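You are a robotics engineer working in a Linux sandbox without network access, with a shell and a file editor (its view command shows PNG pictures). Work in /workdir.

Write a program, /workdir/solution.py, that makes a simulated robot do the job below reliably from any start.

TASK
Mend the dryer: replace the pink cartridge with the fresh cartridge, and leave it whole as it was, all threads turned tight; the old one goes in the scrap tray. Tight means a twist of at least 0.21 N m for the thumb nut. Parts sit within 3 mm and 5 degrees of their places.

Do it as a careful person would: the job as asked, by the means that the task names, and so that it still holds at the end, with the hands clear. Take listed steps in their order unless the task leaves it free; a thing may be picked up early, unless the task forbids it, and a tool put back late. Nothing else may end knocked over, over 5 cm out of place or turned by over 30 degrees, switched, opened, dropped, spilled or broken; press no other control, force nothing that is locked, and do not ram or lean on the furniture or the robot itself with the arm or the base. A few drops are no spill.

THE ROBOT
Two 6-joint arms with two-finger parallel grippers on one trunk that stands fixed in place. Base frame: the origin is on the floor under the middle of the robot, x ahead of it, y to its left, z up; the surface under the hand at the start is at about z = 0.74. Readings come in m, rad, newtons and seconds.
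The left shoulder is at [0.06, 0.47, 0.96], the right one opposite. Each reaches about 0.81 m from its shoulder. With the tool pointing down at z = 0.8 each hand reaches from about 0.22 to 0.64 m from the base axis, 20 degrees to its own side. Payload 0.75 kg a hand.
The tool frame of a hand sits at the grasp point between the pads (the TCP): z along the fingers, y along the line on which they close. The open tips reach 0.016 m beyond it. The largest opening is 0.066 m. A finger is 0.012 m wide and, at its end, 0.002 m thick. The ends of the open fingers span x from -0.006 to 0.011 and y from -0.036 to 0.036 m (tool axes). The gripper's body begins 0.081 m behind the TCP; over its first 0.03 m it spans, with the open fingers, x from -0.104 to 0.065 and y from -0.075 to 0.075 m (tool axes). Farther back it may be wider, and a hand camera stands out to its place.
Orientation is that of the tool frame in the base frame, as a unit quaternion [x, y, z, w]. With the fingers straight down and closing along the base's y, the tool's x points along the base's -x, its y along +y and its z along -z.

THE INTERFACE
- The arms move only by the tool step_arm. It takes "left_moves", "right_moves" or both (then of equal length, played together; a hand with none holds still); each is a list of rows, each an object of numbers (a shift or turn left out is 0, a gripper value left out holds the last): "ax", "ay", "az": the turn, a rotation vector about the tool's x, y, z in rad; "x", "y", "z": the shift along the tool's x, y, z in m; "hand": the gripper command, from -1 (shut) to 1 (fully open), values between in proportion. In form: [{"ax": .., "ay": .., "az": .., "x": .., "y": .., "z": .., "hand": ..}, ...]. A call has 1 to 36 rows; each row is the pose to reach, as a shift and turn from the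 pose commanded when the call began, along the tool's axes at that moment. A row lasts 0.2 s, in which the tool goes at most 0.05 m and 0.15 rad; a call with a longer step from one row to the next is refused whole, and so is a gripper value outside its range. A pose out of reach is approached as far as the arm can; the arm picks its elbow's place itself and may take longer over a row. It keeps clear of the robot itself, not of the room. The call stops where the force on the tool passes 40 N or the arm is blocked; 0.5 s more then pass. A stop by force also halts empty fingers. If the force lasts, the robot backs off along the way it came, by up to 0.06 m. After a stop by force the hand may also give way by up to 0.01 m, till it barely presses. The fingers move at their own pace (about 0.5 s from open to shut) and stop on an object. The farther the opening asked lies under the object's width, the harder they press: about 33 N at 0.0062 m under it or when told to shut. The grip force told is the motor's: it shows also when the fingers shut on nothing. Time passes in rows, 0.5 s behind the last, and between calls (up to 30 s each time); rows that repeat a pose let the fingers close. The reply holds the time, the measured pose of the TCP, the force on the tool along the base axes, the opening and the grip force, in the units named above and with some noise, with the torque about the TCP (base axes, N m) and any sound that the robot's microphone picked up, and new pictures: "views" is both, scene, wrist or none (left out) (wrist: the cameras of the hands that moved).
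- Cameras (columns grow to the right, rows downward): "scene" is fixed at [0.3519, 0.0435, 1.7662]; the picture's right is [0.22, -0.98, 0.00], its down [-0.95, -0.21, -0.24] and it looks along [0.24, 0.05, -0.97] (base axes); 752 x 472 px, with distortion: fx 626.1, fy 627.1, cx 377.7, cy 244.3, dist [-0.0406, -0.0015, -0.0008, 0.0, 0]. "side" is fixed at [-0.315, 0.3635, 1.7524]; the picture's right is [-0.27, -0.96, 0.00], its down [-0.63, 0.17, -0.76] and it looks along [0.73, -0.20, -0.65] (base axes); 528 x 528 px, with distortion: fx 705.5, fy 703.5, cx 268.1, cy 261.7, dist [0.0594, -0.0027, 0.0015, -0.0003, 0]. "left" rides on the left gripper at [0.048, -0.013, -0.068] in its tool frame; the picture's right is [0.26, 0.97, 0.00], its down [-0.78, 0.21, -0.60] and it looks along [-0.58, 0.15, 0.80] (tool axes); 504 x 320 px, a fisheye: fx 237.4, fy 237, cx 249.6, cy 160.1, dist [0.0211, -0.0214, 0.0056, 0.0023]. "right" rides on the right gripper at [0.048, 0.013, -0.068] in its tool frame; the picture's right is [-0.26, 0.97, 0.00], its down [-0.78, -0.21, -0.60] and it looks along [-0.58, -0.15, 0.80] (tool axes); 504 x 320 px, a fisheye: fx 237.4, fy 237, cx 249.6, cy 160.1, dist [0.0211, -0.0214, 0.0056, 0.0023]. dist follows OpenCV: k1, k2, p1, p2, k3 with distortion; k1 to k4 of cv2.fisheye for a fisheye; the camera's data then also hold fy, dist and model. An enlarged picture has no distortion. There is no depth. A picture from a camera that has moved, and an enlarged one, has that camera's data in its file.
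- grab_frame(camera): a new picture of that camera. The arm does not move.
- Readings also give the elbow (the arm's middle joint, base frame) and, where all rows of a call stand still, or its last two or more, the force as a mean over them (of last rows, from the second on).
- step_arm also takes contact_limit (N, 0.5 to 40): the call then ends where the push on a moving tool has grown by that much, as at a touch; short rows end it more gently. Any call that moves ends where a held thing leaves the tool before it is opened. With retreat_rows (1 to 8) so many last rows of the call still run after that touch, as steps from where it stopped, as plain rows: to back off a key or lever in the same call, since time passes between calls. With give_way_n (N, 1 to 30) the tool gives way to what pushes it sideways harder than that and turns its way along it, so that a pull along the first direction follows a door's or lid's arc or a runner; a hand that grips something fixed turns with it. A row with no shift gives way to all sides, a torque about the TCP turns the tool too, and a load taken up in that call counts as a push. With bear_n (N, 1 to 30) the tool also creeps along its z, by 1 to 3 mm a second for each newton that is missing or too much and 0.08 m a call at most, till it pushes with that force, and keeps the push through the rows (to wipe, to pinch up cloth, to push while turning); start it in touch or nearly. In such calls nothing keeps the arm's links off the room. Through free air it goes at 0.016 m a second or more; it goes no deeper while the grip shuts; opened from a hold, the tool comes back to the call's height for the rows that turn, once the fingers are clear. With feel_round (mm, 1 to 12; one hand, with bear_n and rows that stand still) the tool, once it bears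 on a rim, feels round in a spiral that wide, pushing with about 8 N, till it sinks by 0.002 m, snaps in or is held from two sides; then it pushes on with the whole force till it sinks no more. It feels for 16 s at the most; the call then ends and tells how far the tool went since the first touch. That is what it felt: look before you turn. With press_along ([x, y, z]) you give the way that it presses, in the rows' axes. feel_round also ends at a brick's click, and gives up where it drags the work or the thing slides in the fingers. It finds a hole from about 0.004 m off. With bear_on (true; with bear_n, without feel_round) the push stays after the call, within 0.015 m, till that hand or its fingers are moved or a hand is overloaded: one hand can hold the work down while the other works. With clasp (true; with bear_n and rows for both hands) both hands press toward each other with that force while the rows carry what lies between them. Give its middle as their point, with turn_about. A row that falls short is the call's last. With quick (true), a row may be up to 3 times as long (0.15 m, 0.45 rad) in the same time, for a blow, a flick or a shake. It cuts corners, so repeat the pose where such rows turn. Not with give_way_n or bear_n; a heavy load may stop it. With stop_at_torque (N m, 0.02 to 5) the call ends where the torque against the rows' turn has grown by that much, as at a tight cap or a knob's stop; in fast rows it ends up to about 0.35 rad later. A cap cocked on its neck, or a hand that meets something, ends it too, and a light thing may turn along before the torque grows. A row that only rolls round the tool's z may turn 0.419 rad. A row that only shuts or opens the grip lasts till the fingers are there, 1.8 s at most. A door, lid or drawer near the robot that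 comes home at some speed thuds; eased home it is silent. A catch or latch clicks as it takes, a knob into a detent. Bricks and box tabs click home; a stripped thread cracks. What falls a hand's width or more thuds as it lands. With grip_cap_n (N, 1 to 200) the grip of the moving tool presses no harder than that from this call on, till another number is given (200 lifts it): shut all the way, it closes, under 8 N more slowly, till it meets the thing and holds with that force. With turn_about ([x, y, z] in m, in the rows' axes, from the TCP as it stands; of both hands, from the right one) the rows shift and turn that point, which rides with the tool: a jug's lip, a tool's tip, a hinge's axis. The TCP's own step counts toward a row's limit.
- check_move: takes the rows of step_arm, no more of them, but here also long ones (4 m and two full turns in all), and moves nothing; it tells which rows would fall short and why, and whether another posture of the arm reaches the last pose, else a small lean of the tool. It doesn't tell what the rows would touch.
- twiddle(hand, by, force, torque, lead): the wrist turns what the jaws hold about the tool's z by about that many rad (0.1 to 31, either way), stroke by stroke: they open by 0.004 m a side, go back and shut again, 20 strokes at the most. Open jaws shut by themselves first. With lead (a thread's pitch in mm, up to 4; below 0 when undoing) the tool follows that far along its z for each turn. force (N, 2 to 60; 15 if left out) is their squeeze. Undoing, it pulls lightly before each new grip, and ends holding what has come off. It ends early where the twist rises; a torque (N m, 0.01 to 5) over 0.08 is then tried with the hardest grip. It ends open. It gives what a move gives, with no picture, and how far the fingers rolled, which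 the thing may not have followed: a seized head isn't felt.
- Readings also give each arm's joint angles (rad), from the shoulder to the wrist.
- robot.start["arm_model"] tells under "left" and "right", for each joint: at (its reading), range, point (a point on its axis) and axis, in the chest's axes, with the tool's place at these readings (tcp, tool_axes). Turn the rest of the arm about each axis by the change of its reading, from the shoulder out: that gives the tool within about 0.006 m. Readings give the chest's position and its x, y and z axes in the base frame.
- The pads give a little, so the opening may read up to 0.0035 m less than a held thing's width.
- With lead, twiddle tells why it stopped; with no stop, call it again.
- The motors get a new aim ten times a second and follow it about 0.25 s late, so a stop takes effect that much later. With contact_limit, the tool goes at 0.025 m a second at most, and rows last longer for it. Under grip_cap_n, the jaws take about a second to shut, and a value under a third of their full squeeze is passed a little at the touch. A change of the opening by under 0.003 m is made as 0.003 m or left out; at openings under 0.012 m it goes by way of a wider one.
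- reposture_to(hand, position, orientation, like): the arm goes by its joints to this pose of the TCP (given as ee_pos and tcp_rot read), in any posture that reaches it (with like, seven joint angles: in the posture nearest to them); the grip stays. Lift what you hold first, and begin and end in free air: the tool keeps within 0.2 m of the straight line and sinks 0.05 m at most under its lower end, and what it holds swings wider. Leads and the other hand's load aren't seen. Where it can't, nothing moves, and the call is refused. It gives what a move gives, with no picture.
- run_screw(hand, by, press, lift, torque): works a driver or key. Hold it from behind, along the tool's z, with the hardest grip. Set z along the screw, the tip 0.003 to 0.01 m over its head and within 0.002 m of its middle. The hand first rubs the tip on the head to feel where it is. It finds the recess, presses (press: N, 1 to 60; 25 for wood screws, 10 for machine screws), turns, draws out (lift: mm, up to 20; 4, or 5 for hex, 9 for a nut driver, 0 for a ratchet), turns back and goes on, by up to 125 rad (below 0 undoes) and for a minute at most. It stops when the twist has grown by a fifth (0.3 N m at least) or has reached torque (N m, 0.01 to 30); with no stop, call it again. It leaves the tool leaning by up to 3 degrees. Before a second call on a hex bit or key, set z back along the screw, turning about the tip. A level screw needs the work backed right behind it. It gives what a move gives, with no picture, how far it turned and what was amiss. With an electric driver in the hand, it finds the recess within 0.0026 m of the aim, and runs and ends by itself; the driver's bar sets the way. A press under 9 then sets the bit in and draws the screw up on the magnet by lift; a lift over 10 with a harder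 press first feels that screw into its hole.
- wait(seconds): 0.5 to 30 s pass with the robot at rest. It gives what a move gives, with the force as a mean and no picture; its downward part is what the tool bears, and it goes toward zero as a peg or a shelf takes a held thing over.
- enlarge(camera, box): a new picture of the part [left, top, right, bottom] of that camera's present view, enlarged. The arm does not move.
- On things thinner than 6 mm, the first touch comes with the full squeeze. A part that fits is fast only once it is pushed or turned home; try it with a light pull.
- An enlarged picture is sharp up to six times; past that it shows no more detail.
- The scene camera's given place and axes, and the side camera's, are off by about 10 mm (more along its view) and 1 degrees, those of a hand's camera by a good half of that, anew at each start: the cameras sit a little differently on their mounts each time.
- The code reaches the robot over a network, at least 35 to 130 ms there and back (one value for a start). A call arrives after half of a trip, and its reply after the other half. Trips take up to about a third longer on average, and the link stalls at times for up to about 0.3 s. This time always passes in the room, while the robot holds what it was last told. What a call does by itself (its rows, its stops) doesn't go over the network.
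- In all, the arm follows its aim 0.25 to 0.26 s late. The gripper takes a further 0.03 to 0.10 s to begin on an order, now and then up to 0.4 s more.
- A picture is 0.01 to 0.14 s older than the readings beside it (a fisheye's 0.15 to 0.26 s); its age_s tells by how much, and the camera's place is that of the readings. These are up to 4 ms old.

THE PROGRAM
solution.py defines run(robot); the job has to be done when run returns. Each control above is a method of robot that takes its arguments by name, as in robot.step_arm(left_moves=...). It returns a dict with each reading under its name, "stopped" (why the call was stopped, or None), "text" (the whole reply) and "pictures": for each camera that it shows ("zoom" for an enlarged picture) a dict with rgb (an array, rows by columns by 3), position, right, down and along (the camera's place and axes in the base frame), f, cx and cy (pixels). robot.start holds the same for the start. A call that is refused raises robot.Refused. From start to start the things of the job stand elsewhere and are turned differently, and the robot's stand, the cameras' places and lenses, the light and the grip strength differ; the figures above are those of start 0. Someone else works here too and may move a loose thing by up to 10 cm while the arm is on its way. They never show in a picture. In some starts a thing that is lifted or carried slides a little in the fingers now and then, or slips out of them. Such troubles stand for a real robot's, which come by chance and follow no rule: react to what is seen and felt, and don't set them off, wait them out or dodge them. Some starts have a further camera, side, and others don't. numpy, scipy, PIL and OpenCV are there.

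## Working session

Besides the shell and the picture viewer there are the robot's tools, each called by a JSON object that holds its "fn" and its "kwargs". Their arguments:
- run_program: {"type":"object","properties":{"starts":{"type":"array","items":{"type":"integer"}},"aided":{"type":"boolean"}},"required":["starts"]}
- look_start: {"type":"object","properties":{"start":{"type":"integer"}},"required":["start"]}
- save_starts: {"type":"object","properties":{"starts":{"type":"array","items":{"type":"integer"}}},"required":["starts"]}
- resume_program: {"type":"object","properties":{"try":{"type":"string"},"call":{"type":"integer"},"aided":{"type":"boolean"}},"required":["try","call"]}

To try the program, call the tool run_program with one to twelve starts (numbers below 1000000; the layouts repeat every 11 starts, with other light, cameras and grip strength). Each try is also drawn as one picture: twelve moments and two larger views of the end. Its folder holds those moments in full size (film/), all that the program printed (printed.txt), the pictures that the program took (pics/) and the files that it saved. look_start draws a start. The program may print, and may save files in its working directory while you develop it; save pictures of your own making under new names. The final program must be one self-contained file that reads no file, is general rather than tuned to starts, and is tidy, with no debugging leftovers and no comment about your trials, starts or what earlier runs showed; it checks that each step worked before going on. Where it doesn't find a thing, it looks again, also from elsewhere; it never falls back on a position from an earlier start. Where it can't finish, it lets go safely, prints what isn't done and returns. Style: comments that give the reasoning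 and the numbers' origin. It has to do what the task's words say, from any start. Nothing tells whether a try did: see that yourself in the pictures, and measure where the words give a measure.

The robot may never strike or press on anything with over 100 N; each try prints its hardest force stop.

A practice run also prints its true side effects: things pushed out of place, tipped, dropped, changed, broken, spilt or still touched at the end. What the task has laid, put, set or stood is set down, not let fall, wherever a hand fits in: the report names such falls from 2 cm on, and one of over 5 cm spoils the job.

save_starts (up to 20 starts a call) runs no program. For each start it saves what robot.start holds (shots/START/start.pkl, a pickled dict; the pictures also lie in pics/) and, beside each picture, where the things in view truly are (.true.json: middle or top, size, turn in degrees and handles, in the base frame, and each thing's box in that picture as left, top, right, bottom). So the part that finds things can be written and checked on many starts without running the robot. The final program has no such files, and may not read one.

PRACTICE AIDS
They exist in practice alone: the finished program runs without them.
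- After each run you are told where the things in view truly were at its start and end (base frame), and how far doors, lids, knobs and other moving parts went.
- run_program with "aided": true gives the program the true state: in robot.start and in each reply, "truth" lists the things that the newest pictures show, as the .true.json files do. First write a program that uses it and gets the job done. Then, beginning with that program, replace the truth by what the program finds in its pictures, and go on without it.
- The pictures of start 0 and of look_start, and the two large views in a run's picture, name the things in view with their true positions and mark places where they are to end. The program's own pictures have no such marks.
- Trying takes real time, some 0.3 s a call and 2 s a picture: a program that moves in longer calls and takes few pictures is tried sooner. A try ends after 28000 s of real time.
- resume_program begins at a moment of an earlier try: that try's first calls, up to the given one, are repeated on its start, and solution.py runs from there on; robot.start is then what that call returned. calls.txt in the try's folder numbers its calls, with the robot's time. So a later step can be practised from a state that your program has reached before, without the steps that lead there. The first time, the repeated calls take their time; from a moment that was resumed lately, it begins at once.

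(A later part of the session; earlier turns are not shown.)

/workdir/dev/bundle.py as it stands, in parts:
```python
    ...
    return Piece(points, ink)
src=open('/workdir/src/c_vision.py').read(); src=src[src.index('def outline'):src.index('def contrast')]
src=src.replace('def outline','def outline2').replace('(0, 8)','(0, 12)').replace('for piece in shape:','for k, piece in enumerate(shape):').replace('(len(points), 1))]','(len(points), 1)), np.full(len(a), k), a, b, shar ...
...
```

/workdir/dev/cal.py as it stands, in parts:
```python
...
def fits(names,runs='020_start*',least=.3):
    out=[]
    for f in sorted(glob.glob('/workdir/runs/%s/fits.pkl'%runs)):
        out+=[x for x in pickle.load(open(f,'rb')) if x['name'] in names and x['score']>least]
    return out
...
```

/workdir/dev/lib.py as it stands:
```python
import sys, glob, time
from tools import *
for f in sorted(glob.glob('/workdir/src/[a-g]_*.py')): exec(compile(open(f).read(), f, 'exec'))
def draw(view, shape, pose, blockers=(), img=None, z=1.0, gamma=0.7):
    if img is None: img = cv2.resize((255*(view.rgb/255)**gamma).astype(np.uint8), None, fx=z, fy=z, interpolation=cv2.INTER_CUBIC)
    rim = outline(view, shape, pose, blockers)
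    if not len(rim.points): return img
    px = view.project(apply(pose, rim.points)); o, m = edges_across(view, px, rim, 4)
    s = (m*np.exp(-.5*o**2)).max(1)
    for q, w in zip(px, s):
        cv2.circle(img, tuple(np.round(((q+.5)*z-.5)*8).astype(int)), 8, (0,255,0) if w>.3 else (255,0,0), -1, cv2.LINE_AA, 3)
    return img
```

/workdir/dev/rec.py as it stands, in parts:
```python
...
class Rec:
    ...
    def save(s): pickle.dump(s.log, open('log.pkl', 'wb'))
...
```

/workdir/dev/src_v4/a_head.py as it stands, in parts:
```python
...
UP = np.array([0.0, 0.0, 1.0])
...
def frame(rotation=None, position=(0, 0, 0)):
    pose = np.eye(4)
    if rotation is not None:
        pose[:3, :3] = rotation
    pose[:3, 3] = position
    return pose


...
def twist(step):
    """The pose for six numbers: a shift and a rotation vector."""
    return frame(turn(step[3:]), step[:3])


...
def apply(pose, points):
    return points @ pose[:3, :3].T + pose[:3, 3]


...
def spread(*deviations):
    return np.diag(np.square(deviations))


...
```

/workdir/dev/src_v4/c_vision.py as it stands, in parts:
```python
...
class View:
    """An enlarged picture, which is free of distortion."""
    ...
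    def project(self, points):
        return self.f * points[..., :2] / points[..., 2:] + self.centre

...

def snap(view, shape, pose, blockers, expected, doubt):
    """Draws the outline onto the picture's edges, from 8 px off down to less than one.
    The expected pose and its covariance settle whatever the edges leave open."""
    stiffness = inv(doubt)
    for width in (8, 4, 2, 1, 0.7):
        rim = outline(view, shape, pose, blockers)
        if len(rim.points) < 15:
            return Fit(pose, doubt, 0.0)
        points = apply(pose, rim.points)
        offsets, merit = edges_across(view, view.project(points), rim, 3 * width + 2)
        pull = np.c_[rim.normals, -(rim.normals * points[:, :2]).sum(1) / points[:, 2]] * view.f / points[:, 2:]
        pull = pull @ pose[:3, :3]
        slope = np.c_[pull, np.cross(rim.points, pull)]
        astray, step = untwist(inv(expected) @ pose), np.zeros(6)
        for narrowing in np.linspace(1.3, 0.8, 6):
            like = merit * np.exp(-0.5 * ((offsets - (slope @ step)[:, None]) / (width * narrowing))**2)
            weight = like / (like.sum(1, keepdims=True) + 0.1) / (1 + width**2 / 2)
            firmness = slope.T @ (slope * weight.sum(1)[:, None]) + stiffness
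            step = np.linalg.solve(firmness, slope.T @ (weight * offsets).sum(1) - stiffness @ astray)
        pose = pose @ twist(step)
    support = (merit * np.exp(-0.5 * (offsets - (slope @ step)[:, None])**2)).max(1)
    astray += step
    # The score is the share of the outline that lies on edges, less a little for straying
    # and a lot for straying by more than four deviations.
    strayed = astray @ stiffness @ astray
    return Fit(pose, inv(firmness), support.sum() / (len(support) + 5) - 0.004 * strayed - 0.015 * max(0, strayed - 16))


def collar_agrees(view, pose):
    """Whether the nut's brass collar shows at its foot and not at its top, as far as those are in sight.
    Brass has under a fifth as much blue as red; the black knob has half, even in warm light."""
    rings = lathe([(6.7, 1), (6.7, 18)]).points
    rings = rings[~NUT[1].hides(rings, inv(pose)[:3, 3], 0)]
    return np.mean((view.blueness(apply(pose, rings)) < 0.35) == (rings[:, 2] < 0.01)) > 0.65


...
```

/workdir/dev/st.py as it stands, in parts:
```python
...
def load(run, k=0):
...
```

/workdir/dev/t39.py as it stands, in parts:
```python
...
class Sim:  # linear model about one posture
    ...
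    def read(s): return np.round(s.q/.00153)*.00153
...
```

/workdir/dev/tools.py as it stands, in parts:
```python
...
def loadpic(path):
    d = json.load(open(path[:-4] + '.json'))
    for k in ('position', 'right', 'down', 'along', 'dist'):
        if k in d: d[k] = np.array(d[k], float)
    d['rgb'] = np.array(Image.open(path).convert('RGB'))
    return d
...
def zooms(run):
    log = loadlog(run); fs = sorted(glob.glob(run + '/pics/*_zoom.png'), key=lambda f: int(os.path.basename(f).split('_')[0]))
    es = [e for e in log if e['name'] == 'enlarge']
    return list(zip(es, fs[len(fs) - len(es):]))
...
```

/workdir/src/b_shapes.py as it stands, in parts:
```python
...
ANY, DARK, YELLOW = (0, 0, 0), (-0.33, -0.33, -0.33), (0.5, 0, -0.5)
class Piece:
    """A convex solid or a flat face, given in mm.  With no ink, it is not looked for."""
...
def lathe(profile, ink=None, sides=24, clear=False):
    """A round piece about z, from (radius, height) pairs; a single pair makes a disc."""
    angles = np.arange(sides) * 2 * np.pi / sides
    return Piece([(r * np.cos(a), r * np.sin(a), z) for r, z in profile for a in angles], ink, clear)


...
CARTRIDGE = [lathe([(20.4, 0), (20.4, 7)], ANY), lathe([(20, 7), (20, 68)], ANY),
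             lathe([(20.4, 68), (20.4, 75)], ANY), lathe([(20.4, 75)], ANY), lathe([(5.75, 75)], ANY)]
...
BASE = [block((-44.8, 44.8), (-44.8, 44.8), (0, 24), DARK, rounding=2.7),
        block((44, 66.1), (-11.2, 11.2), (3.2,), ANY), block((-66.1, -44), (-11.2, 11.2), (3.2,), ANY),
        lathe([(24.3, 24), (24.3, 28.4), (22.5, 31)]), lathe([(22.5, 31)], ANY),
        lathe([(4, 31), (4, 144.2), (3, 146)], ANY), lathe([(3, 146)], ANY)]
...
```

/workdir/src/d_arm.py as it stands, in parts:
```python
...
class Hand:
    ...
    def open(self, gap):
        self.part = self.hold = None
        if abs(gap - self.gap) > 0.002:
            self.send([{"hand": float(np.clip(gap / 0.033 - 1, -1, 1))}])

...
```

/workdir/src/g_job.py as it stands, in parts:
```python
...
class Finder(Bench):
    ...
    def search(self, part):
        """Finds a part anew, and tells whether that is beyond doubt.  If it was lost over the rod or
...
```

View /workdir/pics/m.png

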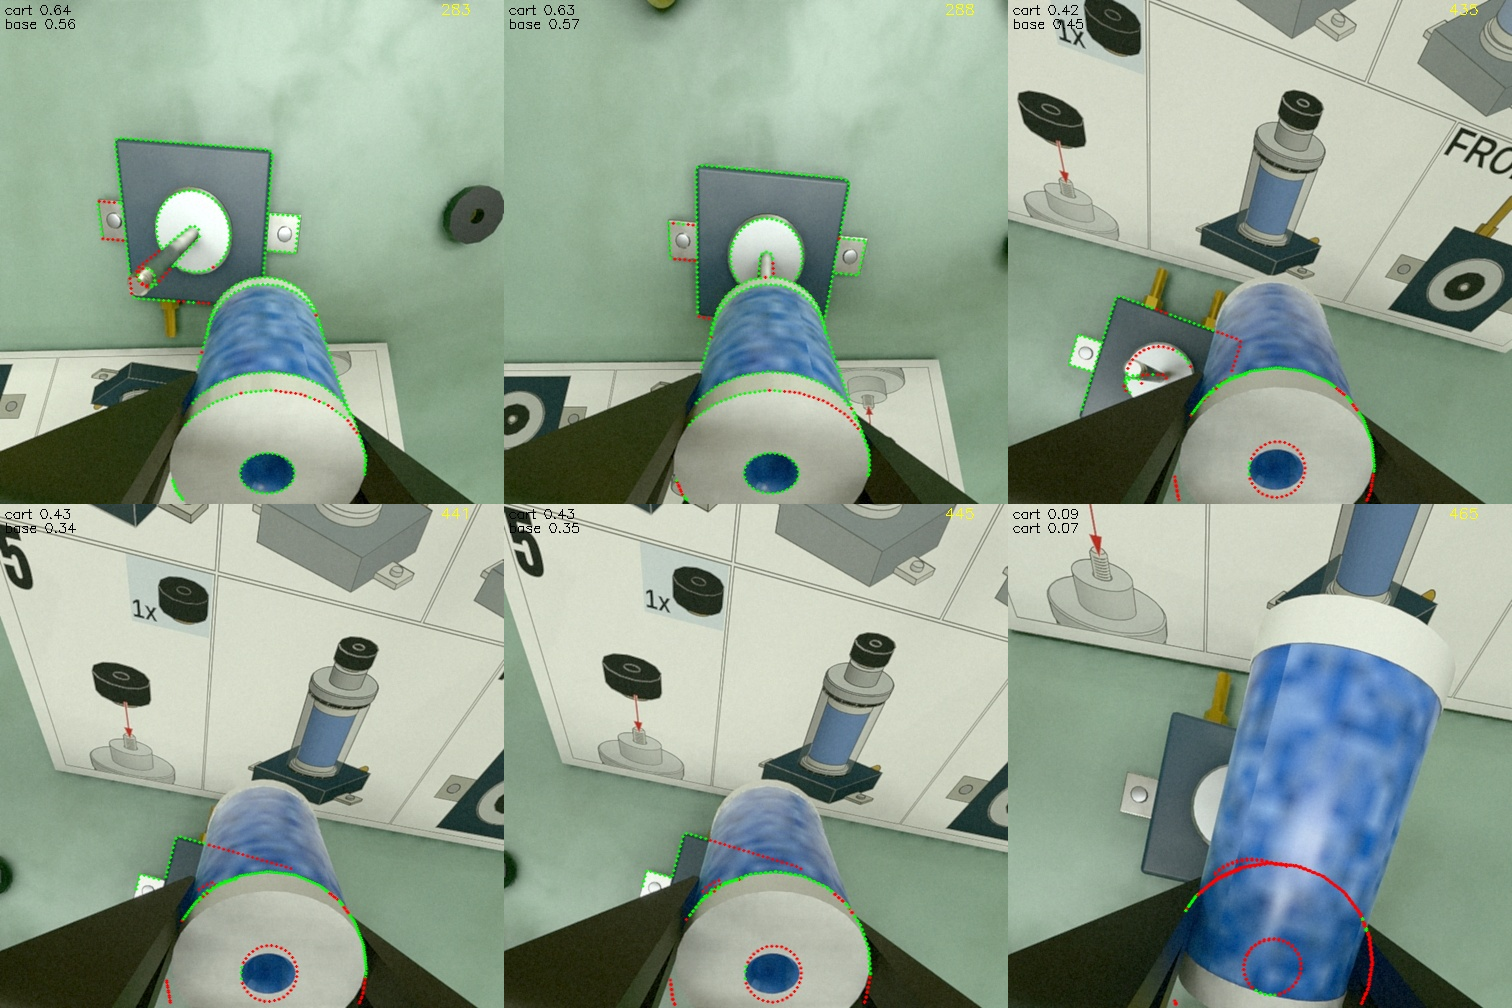

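```bash
cd /workdir; cat > dev/t63.py <<'E'
import re,glob,sys,numpy as np
np.set_printoptions(precision=1,suppress=True,linewidth=200)
def nums(s): return np.array([float(x) for x in re.findall(r'-?\d+\.?\d*',s)])
for r in sorted(sum([glob.glob('/workdir/runs/%s_*'%a) for a in sys.argv[1:]],[])):
    t=open(r+'/out.txt').read(); out=[]
    for blk in re.split(r'\] mount L',t)[1:]:
        blk=re.split(r'\] (?:bring|get_clear|pick|tighten)|secure ->',blk)[0]
        name=re.search(r'fit (\w+)',blk)
        if not name: continue
        E=[nums(m) for m in re.findall(r'sight_dryer -> True err \[(.*?)\]',blk)]; F=[nums(m) for m in re.findall(r'fit base \S+ \[(.*?)\]',blk)]
        if len(E)<2: continue
        d=E[-1]-E[0]
        out.append('%s n%d b%.1f/%.1f d%.1f/%.1f'%(name.group(1)[0],blk.count('line_up'),np.linalg.norm(F[1][:2]),F[1][3],np.linalg.norm(d[:2]),np.linalg.norm(d[3:5])))
    print(r[-11:],' | '.join(out))
E
python3 dev/t63.py 021 025 026 027 032
```

```text
/021_start0 c n2 b2.4/0.4 d0.9/0.5 | j n2 b3.4/0.6 d0.8/0.7 | l n2 b1.7/0.7 d4.4/2.0 | n n2 b0.9/0.2 d1.9/0.3
/021_start1 c n1 b2.7/0.6 d1.5/0.8 | j n1 b1.8/0.5 d1.1/0.7 | l n2 b2.3/0.9 d1.0/0.6 | n n2 b5.0/1.0 d1.0/0.6
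/021_start2 c n1 b0.9/0.2 d0.3/0.4 | j n1 b1.4/0.3 d0.2/0.4 | l n4 b0.9/0.1 d0.5/0.1 | n n2 b1.9/0.4 d1.4/0.2
/021_start4 c n1 b1.3/0.2 d6.3/2.4 | j n1 b1.3/0.2 d8.2/3.0 | l n1 b1.4/0.3 d0.8/0.2 | n n1 b1.2/0.8 d1.4/0.3
/021_start5 c n1 b1.4/0.4 d0.8/0.1 | j n1 b1.5/0.3 d0.5/0.2 | j n1 b1.5/0.2 d0.9/0.2 | l n2 b0.7/0.1 d0.5/0.2 | n n6 b2.6/0.9 d0.7/0.2
/021_start6 c n1 b0.6/0.2 d0.5/0.2 | j n1 b0.6/0.1 d0.3/0.1 | l n1 b0.6/0.2 d0.5/0.1 | n n1 b2.3/0.5 d0.5/0.1
025_start10 c n1 b1.0/0.1 d0.9/0.2 | j n1 b0.5/0.1 d0.9/0.1 | l n1 b0.7/0.2 d0.0/0.1 | n n1 b1.2/0.1 d0.1/0.2
/025_start3 c n1 b0.5/0.1 d0.9/0.2 | j n1 b0.9/0.2 d0.4/0.2 | l n1 b0.9/0.2 d0.4/0.1 | n n1 b1.6/0.6 d0.4/0.5
/025_start7 c n1 b2.5/0.5 d1.5/0.7 | j n1 b3.4/0.5 d1.3/0.6 | l n1 b2.0/0.6 d1.6/0.4 | n n1 b0.7/1.1 d1.4/0.4
/025_start8 c n1 b2.0/0.5 d1.8/0.2 | j n1 b1.3/0.3 d1.0/0.2 | l n1 b2.1/0.4 d1.1/0.3 | n n1 b2.9/0.7 d1.3/0.3
/025_start9 
/026_start1 c n1 b2.2/0.6 d1.3/0.8
/026_start3 c n1 b0.6/0.2 d0.6/0.2 | j n1 b1.6/0.3 d0.5/0.2 | l n1 b0.8/0.2 d0.6/0.0
/026_start7 c n1 b2.7/0.7 d6.3/2.7 | j n1 b1.6/0.4 d1.8/0.7 | l n1 b2.6/0.8 d1.3/0.5 | n n1 b0.8/1.0 d1.7/0.4
/026_start9 c n1 b3.4/0.7 d2.2/0.4 | j n1 b2.9/0.6 d2.0/0.4 | l n1 b3.4/0.7 d1.8/0.5 | n n1 b4.9/1.3 d2.0/0.6
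027_start11 c n1 b1.8/0.3 d0.8/0.5 | j n1 b2.3/0.4 d0.5/0.5 | l n1 b1.8/0.4 d0.5/0.5 | n n1 b0.5/0.1 d0.5/0.4
027_start12 c n1 b2.9/0.5 d1.8/0.6 | j n1 b2.3/0.3 d1.2/0.7
027_start13 c n1 b1.9/0.2 d0.4/0.4 | j n1 b1.9/0.3 d0.2/0.3 | l n1 b1.4/0.4 d0.6/0.2 | n n1 b1.2/0.6 d1.6/0.4
027_start16 c n1 b1.1/0.2 d0.3/0.1 | j n1 b1.3/0.2 d0.4/0.2 | l n1 b0.6/0.2 d0.3/0.2 | n n1 b3.3/0.9 d1.4/0.2
032_start14 c n1 b1.0/0.1 d1.6/0.2 | j n1 b1.4/0.2 d1.4/0.4 | l n1 b1.3/0.7 d1.3/0.1 | n n1 b0.2/0.4 d3.5/1.0
032_start15 c n1 b0.9/0.1 d0.6/0.2 | j n1 b1.1/0.2 d0.3/0.2 | l n1 b0.7/0.3 d0.6/0.3 | n n1 b3.9/1.2 d0.9/0.5
032_start17 c n1 b0.9/0.1 d0.9/0.1 | j n1 b1.3/0.2 d0.8/0.1 | l n1 b1.3/0.2 d0.7/0.1 | n n1 b1.7/0.3 d0.5/0.3
032_start18 c n1 b2.3/0.5 d1.0/0.7 | j n1 b2.5/0.4 d1.1/0.5 | l n1 b1.7/0.5 d1.4/0.4 | n n1 b2.5/0.6 d1.5/0.6
032_start19 
032_start20 c n1 b3.3/0.6 d1.6/0.4 | j n1 b2.7/0.5 d0.8/0.3 | l n1 b2.2/0.5 d0.7/0.4 | n n1 b2.1/0.5 d1.3/0.6 | n n2 b2.1/0.4 d1.7/0.6
032_start21 
032_start22 c n1 b2.2/0.3 d0.5/0.4 | j n1 b2.8/0.5 d0.9/0.4 | l n1 b1.2/0.1 d0.3/0.9 | n n1 b2.6/0.9 d0.2/0.9
032_start23 c n7 b3.0/1.5 d6.7/2.6 | c n1 b5.1/0.5 d4.0/0.5 | c n1 b1.3/0.7 d1.9/1.4 | j n1 b1.5/0.3 d6.4/2.1 | l n1 b1.9/0.6 d0.7/0.6 | n n1 b3.3/0.7 d0.4/0.9
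032_start24 
032_start27 
032_start33 c n1 b2.0/0.4 d0.7/0.5 | j n1 b2.7/0.5 d0.7/0.5 | l n1 b2.1/0.5 d0.9/0.4 | n n3 b5.0/0.9 d1.0/0.7
```

```bash
cd /workdir/dev; cat > t64.py <<'E'
from lib import *
import re
from PIL import Image
def mounts(run):
    r='/workdir/runs/'+run; t=open(r+'/out.txt').read(); Fs={}
    for F in pickle.load(open(r+'/fits.pkl','rb')):
        if F['name']=='base': Fs.setdefault(F['n'],F)
    Z={e['n']:f for e,f in zooms(r)}; out=[]
    for blk in re.split(r'\] mount L',t)[1:]:
        blk=re.split(r'\] (?:bring|get_clear|pick|tighten)|secure ->',blk)[0]
        name=re.search(r'fit (\w+)',blk)
        if name: out.append((name.group(1),[(Fs[int(n)],Z[int(n)]) for n in dict.fromkeys(re.findall(r'\[(\d+)\] fit base',blk))]))
    return out
def blk(F): return [(p,[Piece(q*1000,None,not o) for q,o in s]) for p,s in F['bl']]
def crop(F,f,pose=None,half=55):
    pose=F['pose'] if pose is None else pose
    v=View(loadpic(f)); im=draw(v,BASE,pose,blk(F),z=3.0); c=(v.project(apply(pose,UP*.115))*3).astype(int).clip(half*3,504*3-half*3)
    return im[c[1]-half*3:c[1]+half*3,c[0]-half*3:c[0]+half*3]
if __name__=='__main__':
    ims=[]
    for run,k in (('032_start23',0),('032_start23',3),('021_start4',0),('021_start4',1),('026_start7',0),('021_start0',2),('032_start15',0),('032_start33',3)):
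        name,seq=mounts(run)[k]; ims.append(crop(*seq[0]))
    Image.fromarray(np.vstack([np.hstack(ims[:4]),np.hstack(ims[4:])])).save('/workdir/pics/m.png')
E
python3 t64.py
```

```text
(no output)
```

View /workdir/pics/m.png

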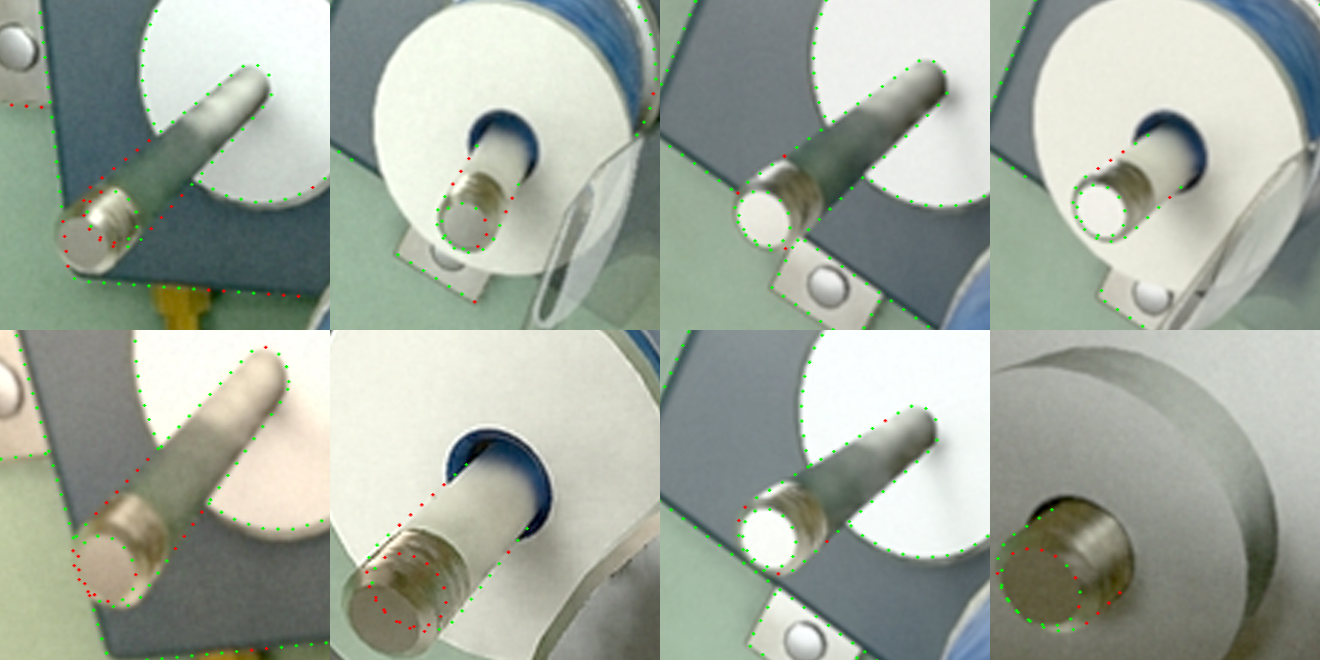

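```bash
cd /workdir/dev; cat > t65.py <<'E'
from t64 import *
np.set_printoptions(precision=1,suppress=True,linewidth=200)
WEAK=spread(.01,.01,.01,.06,.06,.06)
def best(F,f,span=0.04,n=7):
    v=View(loadpic(f)); B=blk(F); out=[]
    for a,b in itertools.product(np.linspace(-span,span,n),repeat=2):
        st=F['pose']@frame(None,UP*.024)@twist([0,0,0,a,b,0])@frame(None,-UP*.024)
        out.append(snap(v,BASE,st,B,F['pose'],WEAK))
    out.sort(key=lambda x:-x.score); return out
def tipd(F,p): return (apply(inv(F['pose'])@p,UP*.146)-UP*.146)[:2]*1e3
if __name__=='__main__':
  ims=[]
  for run,k in (('032_start23',0),('032_start23',3),('021_start4',0),('021_start4',1),('026_start7',0),('021_start0',2),('032_start15',0),('032_start33',3)):
    name,seq=mounts(run)[k]; print(run,name)
    for i,(F,f) in enumerate(seq[:4]):
        o=best(F,f); alt=next((x for x in o if norm(tipd(F,x.pose)-tipd(F,o[0].pose))>1),o[-1])
        print('  ',F['n'],'was %.2f'%F['score'],'exp',tipd(F,F['expected']),'best %.3f'%o[0].score,tipd(F,o[0].pose),'alt %.3f'%alt.score,tipd(F,alt.pose),'prior tilt %.2f'%np.degrees(np.sqrt(F['doubt'][3,3])))
        if i==0: ims.append(crop(F,f,o[0].pose))
  Image.fromarray(np.vstack([np.hstack(ims[:4]),np.hstack(ims[4:])])).save('/workdir/pics/m.png')
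E
python3 t65.py
```

```text
032_start23 cart
   283 was 0.56 exp [1.2 1.7] best 0.631 [3.9 3.4] alt 0.565 [-0. -0.] prior tilt 0.90
   288 was 0.57 exp [-0.7  1.1] best 0.629 [ 1.7 -0.6] alt 0.626 [ 1.6 -0.7] prior tilt 0.65
   292 was 0.61 exp [-1.   0.6] best 0.627 [ 0.7 -0.6] alt 0.622 [ 0.7 -0.5] prior tilt 0.45
   295 was 0.61 exp [-0.3  0.2] best 0.615 [ 0.5 -0.3] alt 0.613 [ 0.6 -0.3] prior tilt 0.32
032_start23 jacket
   673 was 0.59 exp [-0.8 -3.8] best 0.616 [0.1 0. ] alt 0.575 [1.6 0.1] prior tilt 1.06
   678 was 0.66 exp [0.4 1.2] best 0.664 [ 0.1 -0.1] alt 0.662 [ 0.1 -0.1] prior tilt 0.40
   681 was 0.66 exp [0.1 0.1] best 0.667 [-0.2 -0. ] alt 0.663 [0.1 0. ] prior tilt 0.30
   714 was 0.45 exp [ 1.1 -0.8] best 0.545 [4.4 3.7] alt 0.488 [-1.9 -1.7] prior tilt 0.51
021_start4 cart
   227 was 0.67 exp [-0.5 -0.7] best 0.669 [-0.  0.] alt 0.578 [-2.7  1.1] prior tilt 0.69
   238 was 0.66 exp [0.7 0.9] best 0.667 [-0.3 -0.5] alt 0.665 [-0.3 -0.4] prior tilt 0.45
   248 was 0.66 exp [ 0.3 -0.2] best 0.662 [-0.3 -0.3] alt 0.661 [-0.3 -0.3] prior tilt 0.31
   258 was 0.66 exp [-0.1  0.2] best 0.660 [-0.2 -0.3] alt 0.659 [-0.2 -0.3] prior tilt 0.30
021_start4 jacket
   322 was 0.64 exp [0.1 0.1] best 0.643 [ 0.1 -0. ] alt 0.544 [-3.6  1.7] prior tilt 0.37
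   333 was 0.69 exp [0.8 0.5] best 0.694 [-0.5 -0.2] alt 0.692 [-0.5 -0.3] prior tilt 0.44
   338 was 0.69 exp [-0.1  0.3] best 0.695 [-0.3 -0.3] alt 0.694 [-0.5 -0.3] prior tilt 0.32
   373 was 0.44 exp [1.7 1.3] best 0.588 [5.7 4.5] alt 0.519 [5.7 6.4] prior tilt 0.35
026_start7 cart
   214 was 0.58 exp [-1.9  1.2] best 0.591 [0. 0.] alt 0.500 [-3.1 -2. ] prior tilt 0.76
   219 was 0.62 exp [1.2 2.6] best 0.642 [ 0.  -0.7] alt 0.641 [ 0.  -0.7] prior tilt 0.75
   224 was 0.61 exp [0.3 0.5] best 0.626 [ 0.3 -0.9] alt 0.623 [ 0.2 -0.8] prior tilt 0.29
   259 was 0.41 exp [-0.3  2.1] best 0.562 [0.6 5.8] alt 0.483 [1.6 9.7] prior tilt 0.65
021_start0 lid
   492 was 0.35 exp [ 2.8 -0.9] best 0.598 [ 3.7 -1.1] alt 0.534 [7.4 6.9] prior tilt 0.97
   503 was 0.68 exp [-0.1 -0.3] best 0.739 [ 2.4 -0.1] alt 0.739 [ 2.4 -0.1] prior tilt 0.37
   513 was 0.74 exp [-0.8  0. ] best 0.752 [ 1.6 -0.2] alt 0.751 [ 1.7 -0.2] prior tilt 0.37
   518 was 0.77 exp [-0.4  0.1] best 0.775 [1.2 0.1] alt 0.774 [1.2 0.1] prior tilt 0.38
032_start15 cart
   234 was 0.71 exp [ 0.2 -0.5] best 0.712 [-0.  0.] alt 0.649 [-1.6  0.8] prior tilt 0.77
   238 was 0.70 exp [-0.   0.7] best 0.705 [-0.1 -0.2] alt 0.704 [-0.1 -0.2] prior tilt 0.46
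   240 was 0.71 exp [-0.   0.1] best 0.708 [ 0.  -0.3] alt 0.708 [-0.  -0.3] prior tilt 0.30
   272 was 0.63 exp [1.5 0.4] best 0.633 [-0. -0.] alt 0.520 [1.9 2.2] prior tilt 2.88
032_start33 nut
   548 was 0.63 exp [-1.1 -0.1] best 0.629 [-0. -0.] alt 0.545 [-1.5 -5.9] prior tilt 1.01
   556 was 0.65 exp [ 0.7 -2.6] best 0.657 [-0.   0.2] alt 0.657 [-0.1  0.2] prior tilt 2.20
   559 was 0.68 exp [-0.2  0.1] best 0.685 [-0.  0.] alt 0.684 [-0.  0.] prior tilt 0.99
   568 was 0.68 exp [ 0.1 -0.5] best 0.681 [0.1 0.1] alt 0.680 [0.1 0.2] prior tilt 0.80
```

```bash
cd /workdir/dev; cat > t66.py <<'E'
from t65 import *
r='/workdir/runs/032_start23'; Fs=pickle.load(open(r+'/fits.pkl','rb')); Z={e['n']:f for e,f in zooms(r)}
ims=[]
for n in (350,358):
    C=[F for F in Fs if F['n']==n and F['name']=='cart'][0]; B=[F for F in Fs if F['n']==n and F['name']=='base'][0]; v=View(loadpic(Z[n]))
    im=draw(v,BASE,B['pose'],blk(B),z=3.0,gamma=1); im=draw(v,CARTRIDGE,C['pose'],blk(C),img=im,z=3.0); ims.append(im[150*3:400*3,150*3:370*3])
    print(n,'foot in base',(inv(B['pose'])@C['pose'])[:3,3]*1e3)
    o=best(B,Z[n]); print([ (round(x.score,3),((inv(x.pose)@C['pose'])[:3,3]*1e3).round(1).tolist()) for x in o[::8]])
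    outs=[]
    for k in range(40):
        st=C['pose']@twist(np.random.default_rng(k).normal(size=6)*[.002,.002,.002,.03,.03,0]); outs.append(snap(v,CARTRIDGE,st,blk(C),C['pose'],WEAK))
    outs.sort(key=lambda x:-x.score); print([ (round(x.score,3),((inv(B['pose'])@x.pose)[:3,3]*1e3).round(1).tolist()) for x in outs[::6]])
Image.fromarray(np.hstack(ims)).save('/workdir/pics/m.png')
E
python3 t66.py; grep -n "\[42[5-9]\]\|\[43[0-5]\]" ../runs/032_start23/out.txt | cut -c1-150;  grep "\[2[2-7][0-9]\].*\(sight_hold\|sight_part\)" ../runs/032_start23/out.txt | cut -c1-150 | tail -12
```

```text
350 foot in base [ -0.9   0.8 151.6]
[(np.float64(0.596), [-0.8, 0.6, 151.8]), (np.float64(0.596), [-0.8, 0.6, 151.8]), (np.float64(0.595), [-0.8, 0.7, 151.8]), (np.float64(0.595), [-0.8, 0.6, 151.8]), (np.float64(0.595), [-0.8, 0.7, 151.8]), (np.float64(0.595), [-0.8, 0.7, 151.8]), (np.float64(0.595), [-0.8, 0.7, 151.8])]
[(np.float64(0.623), [-0.9, 0.8, 151.6]), (np.float64(0.622), [-0.9, 0.8, 151.7]), (np.float64(0.618), [-0.9, 0.8, 151.7]), (np.float64(0.618), [-0.9, 0.8, 151.7]), (np.float64(0.613), [-0.9, 0.8, 151.7]), (np.float64(0.344), [-0.8, 0.9, 153.0]), (np.float64(0.34), [-0.9, 0.9, 152.9])]
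358 foot in base [  0.    0.7 146.4]
[(np.float64(0.579), [0.2, 0.7, 146.5]), (np.float64(0.578), [0.2, 0.7, 146.5]), (np.float64(0.578), [0.2, 0.8, 146.5]), (np.float64(0.578), [0.2, 0.7, 146.5]), (np.float64(0.578), [0.2, 0.8, 146.5]), (np.float64(0.577), [0.2, 0.7, 146.5]), (np.float64(0.575), [0.2, 0.8, 146.5])]
[(np.float64(0.619), [0.0, 0.7, 146.4]), (np.float64(0.617), [0.0, 0.7, 146.4]), (np.float64(0.617), [0.0, 0.7, 146.4]), (np.float64(0.615), [-0.0, 0.7, 146.4]), (np.float64(0.614), [0.0, 0.7, 146.3]), (np.float64(0.341), [0.1, 0.5, 148.5]), (np.float64(0.307), [0.1, -0.6, 150.5])]
259:      [425] fit cart 0.55 [4.4 3.1 2.2 1.1]
260:    [425] sight_part -> None fresh [-206.7  193.9   -0.1] tilt 0.1 err [-0.8 -1.5 -1.9  4.6  1.2 -2.4] 
261:      [431] fit cart 0.32 [-0.1  1.  -1.5  1.8]
262:      [431] fit cart 0.38 [-8.5 34.6  9.9 29.7]
263:    [431] sight_hold -> True pinch [-4.8 -0.2  7.7] tilt [29.3 -1.5] gap 39.1 
265:      [435] fit cart 0.42 [-0.2  0.3 -0.3  0.1]
266:    [435] sight_hold -> True pinch [-4.8 -0.3  7.3] tilt [29.4 -1.4] gap 39.1 
267:      [435] fit base 0.45 [-12.3  -3.   -0.9   4.8]
268:    [435] sight_dryer -> True err [ 1.08  4.24  2.03  4.07 -2.28  1.11] 
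269:    [435] sight_both -> [586.5 194.7 892.5] foot [ 32.8 -33.3 152.5] tilt [-2.7  2.6] 
    [223] sight_part -> None pink [ -96.9 -174.7    4. ] tilt 0.1 err [ 1.6 -3.  -5.4  6.3 -3.5 -1.7] 
    [226] sight_part -> None fresh [  78.3 -115.6   -0.4] tilt 0.1 err [ 0.8 -4.8  2.   5.4 -2.  -2.5] 
    [232] sight_part -> None fresh [  78.3 -115.5   -0.4] tilt 0.1 err [ 0.3 -5.7  1.6  5.9 -3.3 -2.3] 
    [243] sight_hold -> True pinch [-0.2  0.1  9.9] tilt [-33.    0.1] gap 38.8 
    [247] sight_hold -> True pinch [ 0.1  0.3 10.3] tilt [-33.1   0.2] gap 38.1 
    [265] sight_part -> None fresh [-213.7  192.4   -0.2] tilt 0.0 err [-1.7  0.3  4.3  6.2 -0.7 -3. ] 
    [269] sight_part -> None fresh [-212.6  192.9   -0.3] tilt 0.0 err [-7.7 -4.5 -2.2  5.6  1.2 -1.7] 
    [274] sight_part -> None fresh [-211.9  194.2   -0.2] tilt 0.1 err [-9.1 -6.8 -2.3  4.7  1.4 -1.7] 
```

View /workdir/pics/m.png

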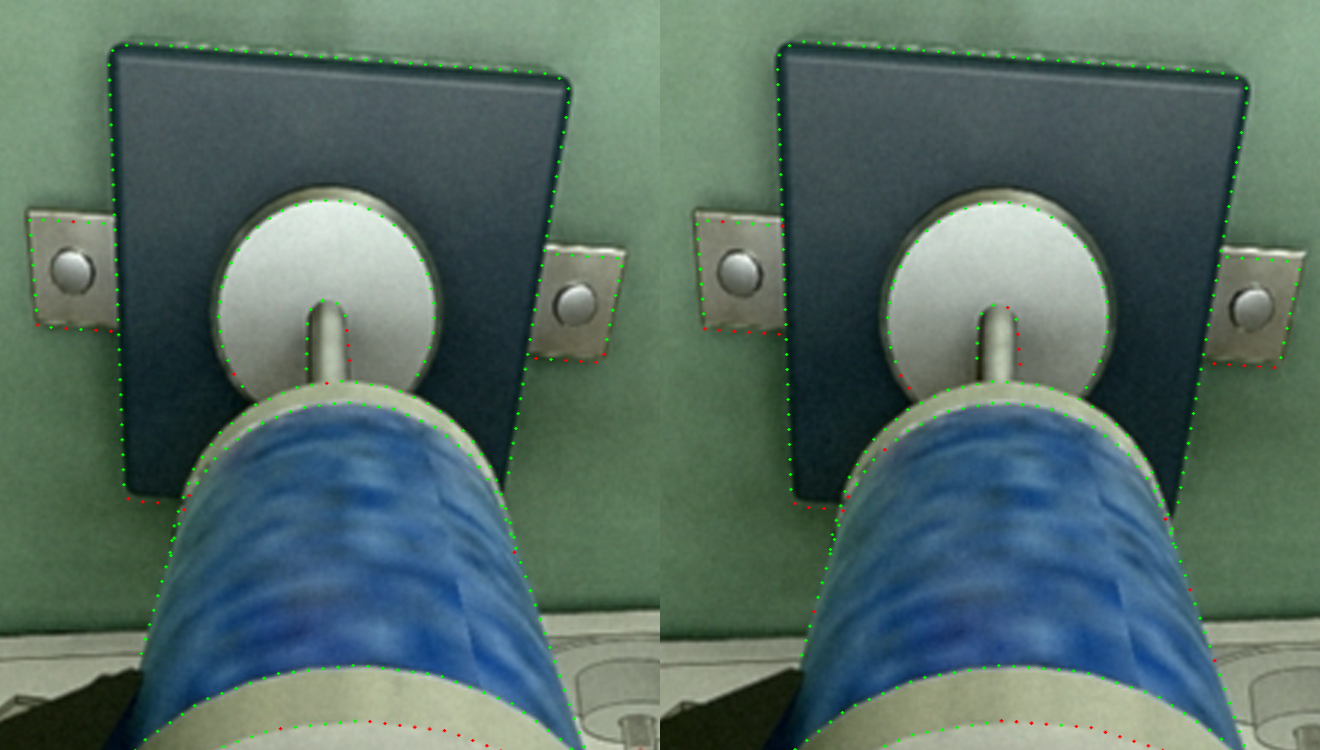

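```bash
cd /workdir/dev; cat > t67.py <<'E'
from t65 import *
def snap2(view, shape, pose, blockers, expected, doubt, widths):
    import inspect
    return SN(view, shape, pose, blockers, expected, doubt, widths)
src=open('/workdir/src/c_vision.py').read(); src=src[src.index('def snap('):src.index('def collar')].replace('def snap(view, shape, pose, blockers, expected, doubt)','def SN(view, shape, pose, blockers, expected, doubt, widths)').replace('(8, 4, 2, 1, 0.7)','widths'); exec(src)
r='/workdir/runs/032_start23'; Fs=pickle.load(open(r+'/fits.pkl','rb')); Z={e['n']:f for e,f in zooms(r)}
ims=[]
for n in (288,350):
    C=[F for F in Fs if F['n']==n and F['name']=='cart'][0]; B=[F for F in Fs if F['n']==n and F['name']=='base'][0]; v=View(loadpic(Z[n]))
    outs=[]
    for k in range(150):
        st=B['pose']@frame(None,UP*.024)@twist(np.random.default_rng(k).normal(size=6)*[.001,.001,.002,.035,.035,0.003])@frame(None,-UP*.024); outs.append(SN(v,BASE,st,blk(B),B['pose'],WEAK,(2,1,.7)))
    outs.sort(key=lambda x:-x.score); print([ (float(round(x.score,3)),((inv(x.pose)@C['pose'])[:3,3]*1e3).round(1).tolist()) for x in outs[:60:6]])
    im=draw(v,BASE,outs[0].pose,blk(B),z=3.0,gamma=1); ims.append(im[150*3:400*3,150*3:370*3])
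Image.fromarray(np.hstack(ims)).save('/workdir/pics/m.png')
E
python3 t67.py
```

```text
[(0.63, [-2.8, 1.7, 150.8]), (0.629, [-2.8, 1.7, 150.8]), (0.629, [-2.8, 1.7, 150.8]), (0.629, [-2.8, 1.7, 150.8]), (0.629, [-2.8, 1.7, 150.8]), (0.628, [-2.8, 1.7, 150.8]), (0.628, [-2.8, 1.7, 150.8]), (0.628, [-2.8, 1.7, 150.8]), (0.628, [-2.8, 1.7, 150.8]), (0.628, [-2.8, 1.7, 150.8])]
[(0.597, [-0.8, 0.6, 151.8]), (0.596, [-0.8, 0.6, 151.8]), (0.596, [-0.8, 0.7, 151.8]), (0.596, [-0.8, 0.6, 151.8]), (0.596, [-0.8, 0.7, 151.8]), (0.595, [-0.8, 0.7, 151.8]), (0.595, [-0.8, 0.7, 151.8]), (0.595, [-0.8, 0.7, 151.8]), (0.595, [-0.8, 0.6, 151.8]), (0.595, [-0.8, 0.7, 151.8])]
```

View /workdir/pics/m.png

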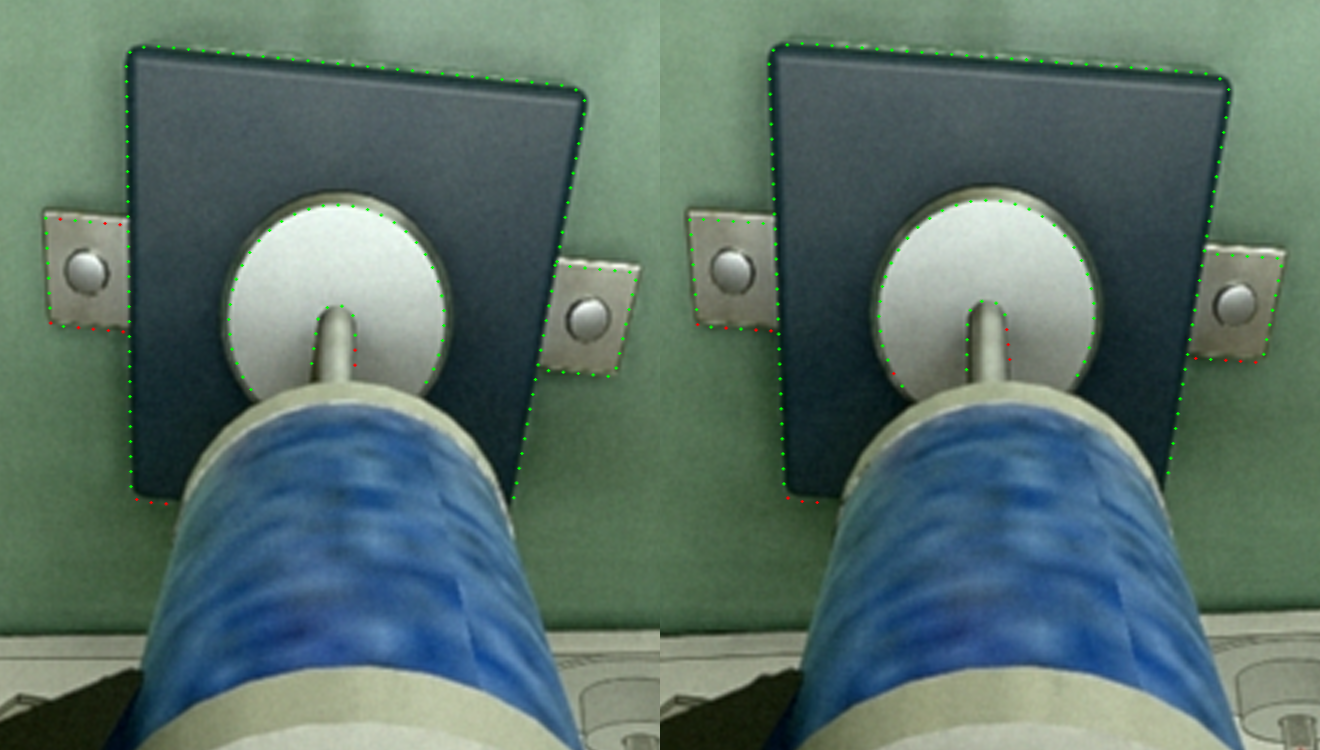

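```bash
cd /workdir/dev; cat > t68.py <<'E'
from t65 import *
import copy
src=open('/workdir/src/c_vision.py').read(); src=src[src.index('def snap('):src.index('def collar')].replace('def snap(view, shape, pose, blockers, expected, doubt)','def SN(view, shape, pose, blockers, expected, doubt, widths)').replace('(8, 4, 2, 1, 0.7)','widths'); exec(src)
def cutb(sel):
    b=copy.deepcopy(BASE[0]); b.cut=sel(b.points); return [b]+BASE[1:]
CUT=cutb(lambda p:(p[:,2]<.01)&(p[:,1]<0))
ROD=[lathe([(4,31),(4,50)],ANY)]; ROD[0].cut[24:]=True
def truth(F,v):
    B=blk(F); out=[]
    for a,b in itertools.product(np.linspace(-.04,.04,7),repeat=2):
        st=F['pose']@frame(None,UP*.024)@twist([0,0,0,a,b,0])@frame(None,-UP*.024)
        out.append(SN(v,CUT,st,B,F['pose'],WEAK,(3,1.5,.7)))
    return max(out,key=lambda x:x.score)
if __name__=='__main__':
  res=[]
  runs=[os.path.basename(r) for a in ('021','025','026','027','032') for r in sorted(glob.glob('/workdir/runs/%s_*'%a))]
  for run in runs[int(sys.argv[1])::2]:
    for name,seq in mounts(run):
        if not seq: continue
        F,f=seq[0]; v=View(loadpic(f)); T=truth(F,v); G=dict(F,pose=T.pose)
        a=SN(v,BASE[:5]+ROD,T.pose,blk(F),T.pose,WEAK,(3,1.5,.7,.7)); b=SN(v,CUT[:5]+ROD,T.pose,blk(F),T.pose,WEAK,(3,1.5,.7,.7))
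        res.append(dict(run=run,name=name,n=F['n'],T=T.pose,sc=T.score,was=tipd(G,F['pose']),exp=tipd(G,F['expected']),a=tipd(G,a.pose),b=tipd(G,b.pose),eye=inv(T.pose)[:3,3]*1e3))
  pickle.dump(res,open('tip%s.pkl'%sys.argv[1],'wb'))
E
sed -i '1i import os' t68.py; export OMP_NUM_THREADS=1; (python3 t68.py 0 & python3 t68.py 1; wait); python3 - <<'E'
import pickle,numpy as np
np.set_printoptions(precision=1,suppress=True,linewidth=200)
R=pickle.load(open('/workdir/dev/tip0.pkl','rb'))+pickle.load(open('/workdir/dev/tip1.pkl','rb'))
for nm in ('cart','jacket','lid','nut'):
    for k in ('was','exp','a','b'):
        X=np.array([r[k] for r in R if r['name']==nm]); d=np.linalg.norm(X,axis=1); print(nm,k,len(X),'mean',X.mean(0),'pct',np.percentile(d,[50,80,95,100]))
for r in R:
    if np.linalg.norm(r['was'])>1.2: print(r['run'],r['name'],r['n'],'%.2f'%r['sc'],r['was'],r['exp'],r['a'],r['b'],r['eye'])
E
```

```text
cart was 28 mean [-0.2 -0.4] pct [0.  0.  4.7 6.7]
cart exp 28 mean [ 0.1 -0.3] pct [1.2 2.  3.1 6.2]
cart a 28 mean [-0.6  0.1] pct [0.5 0.8 2.6 2.9]
cart b 28 mean [-0.6  0.1] pct [0.5 0.7 2.6 2.9]
jacket was 26 mean [-0.  0.] pct [0.  0.1 0.1 0.3]
jacket exp 26 mean [-0.4 -0.2] pct [0.7 1.8 2.4 4. ]
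jacket a 26 mean [-0.5  0.2] pct [1.  1.8 2.4 3.2]
jacket b 26 mean [-0.5  0.2] pct [1.  1.8 2.4 3.2]
lid was 24 mean [-0.2  0. ] pct [0.  0.1 0.1 3.8]
lid exp 24 mean [0.  0.2] pct [1.4 2.3 2.6 2.9]
lid a 24 mean [0.6 3.2] pct [ 2.   3.3 15.  17.6]
lid b 24 mean [0.6 3.2] pct [ 2.   3.3 15.  17.6]
nut was 25 mean [-0.1  0. ] pct [0.1 0.1 0.1 0.1]
nut exp 25 mean [-0.4  0.2] pct [0.5 0.9 1.4 1.7]
nut a 25 mean [0.2 1.3] pct [ 0.8  2.1  2.9 20.9]
nut b 25 mean [0.2 1.3] pct [ 0.8  2.1  2.9 20.9]
021_start0 lid 492 0.60 [-3.7  1.1] [-0.9  0.2] [5.9 2.4] [5.9 2.4] [-53.2  16.6 246. ]
032_start23 cart 283 0.63 [-3.9 -3.4] [-2.6 -1.7] [ 0.3 -0.2] [ 0.3 -0.2] [-46.7 -41.6 286. ]
032_start23 cart 435 0.65 [ 3. -6.] [ 3.2 -5.3] [-0.3  1.5] [-0.3  1.5] [ 25.2   0.3 306.4]
032_start23 cart 607 0.61 [-3.7 -1.6] [-1.4 -1.6] [-0.9 -0.1] [-0.7 -0.1] [-59.6 -25.1 286.5]
```

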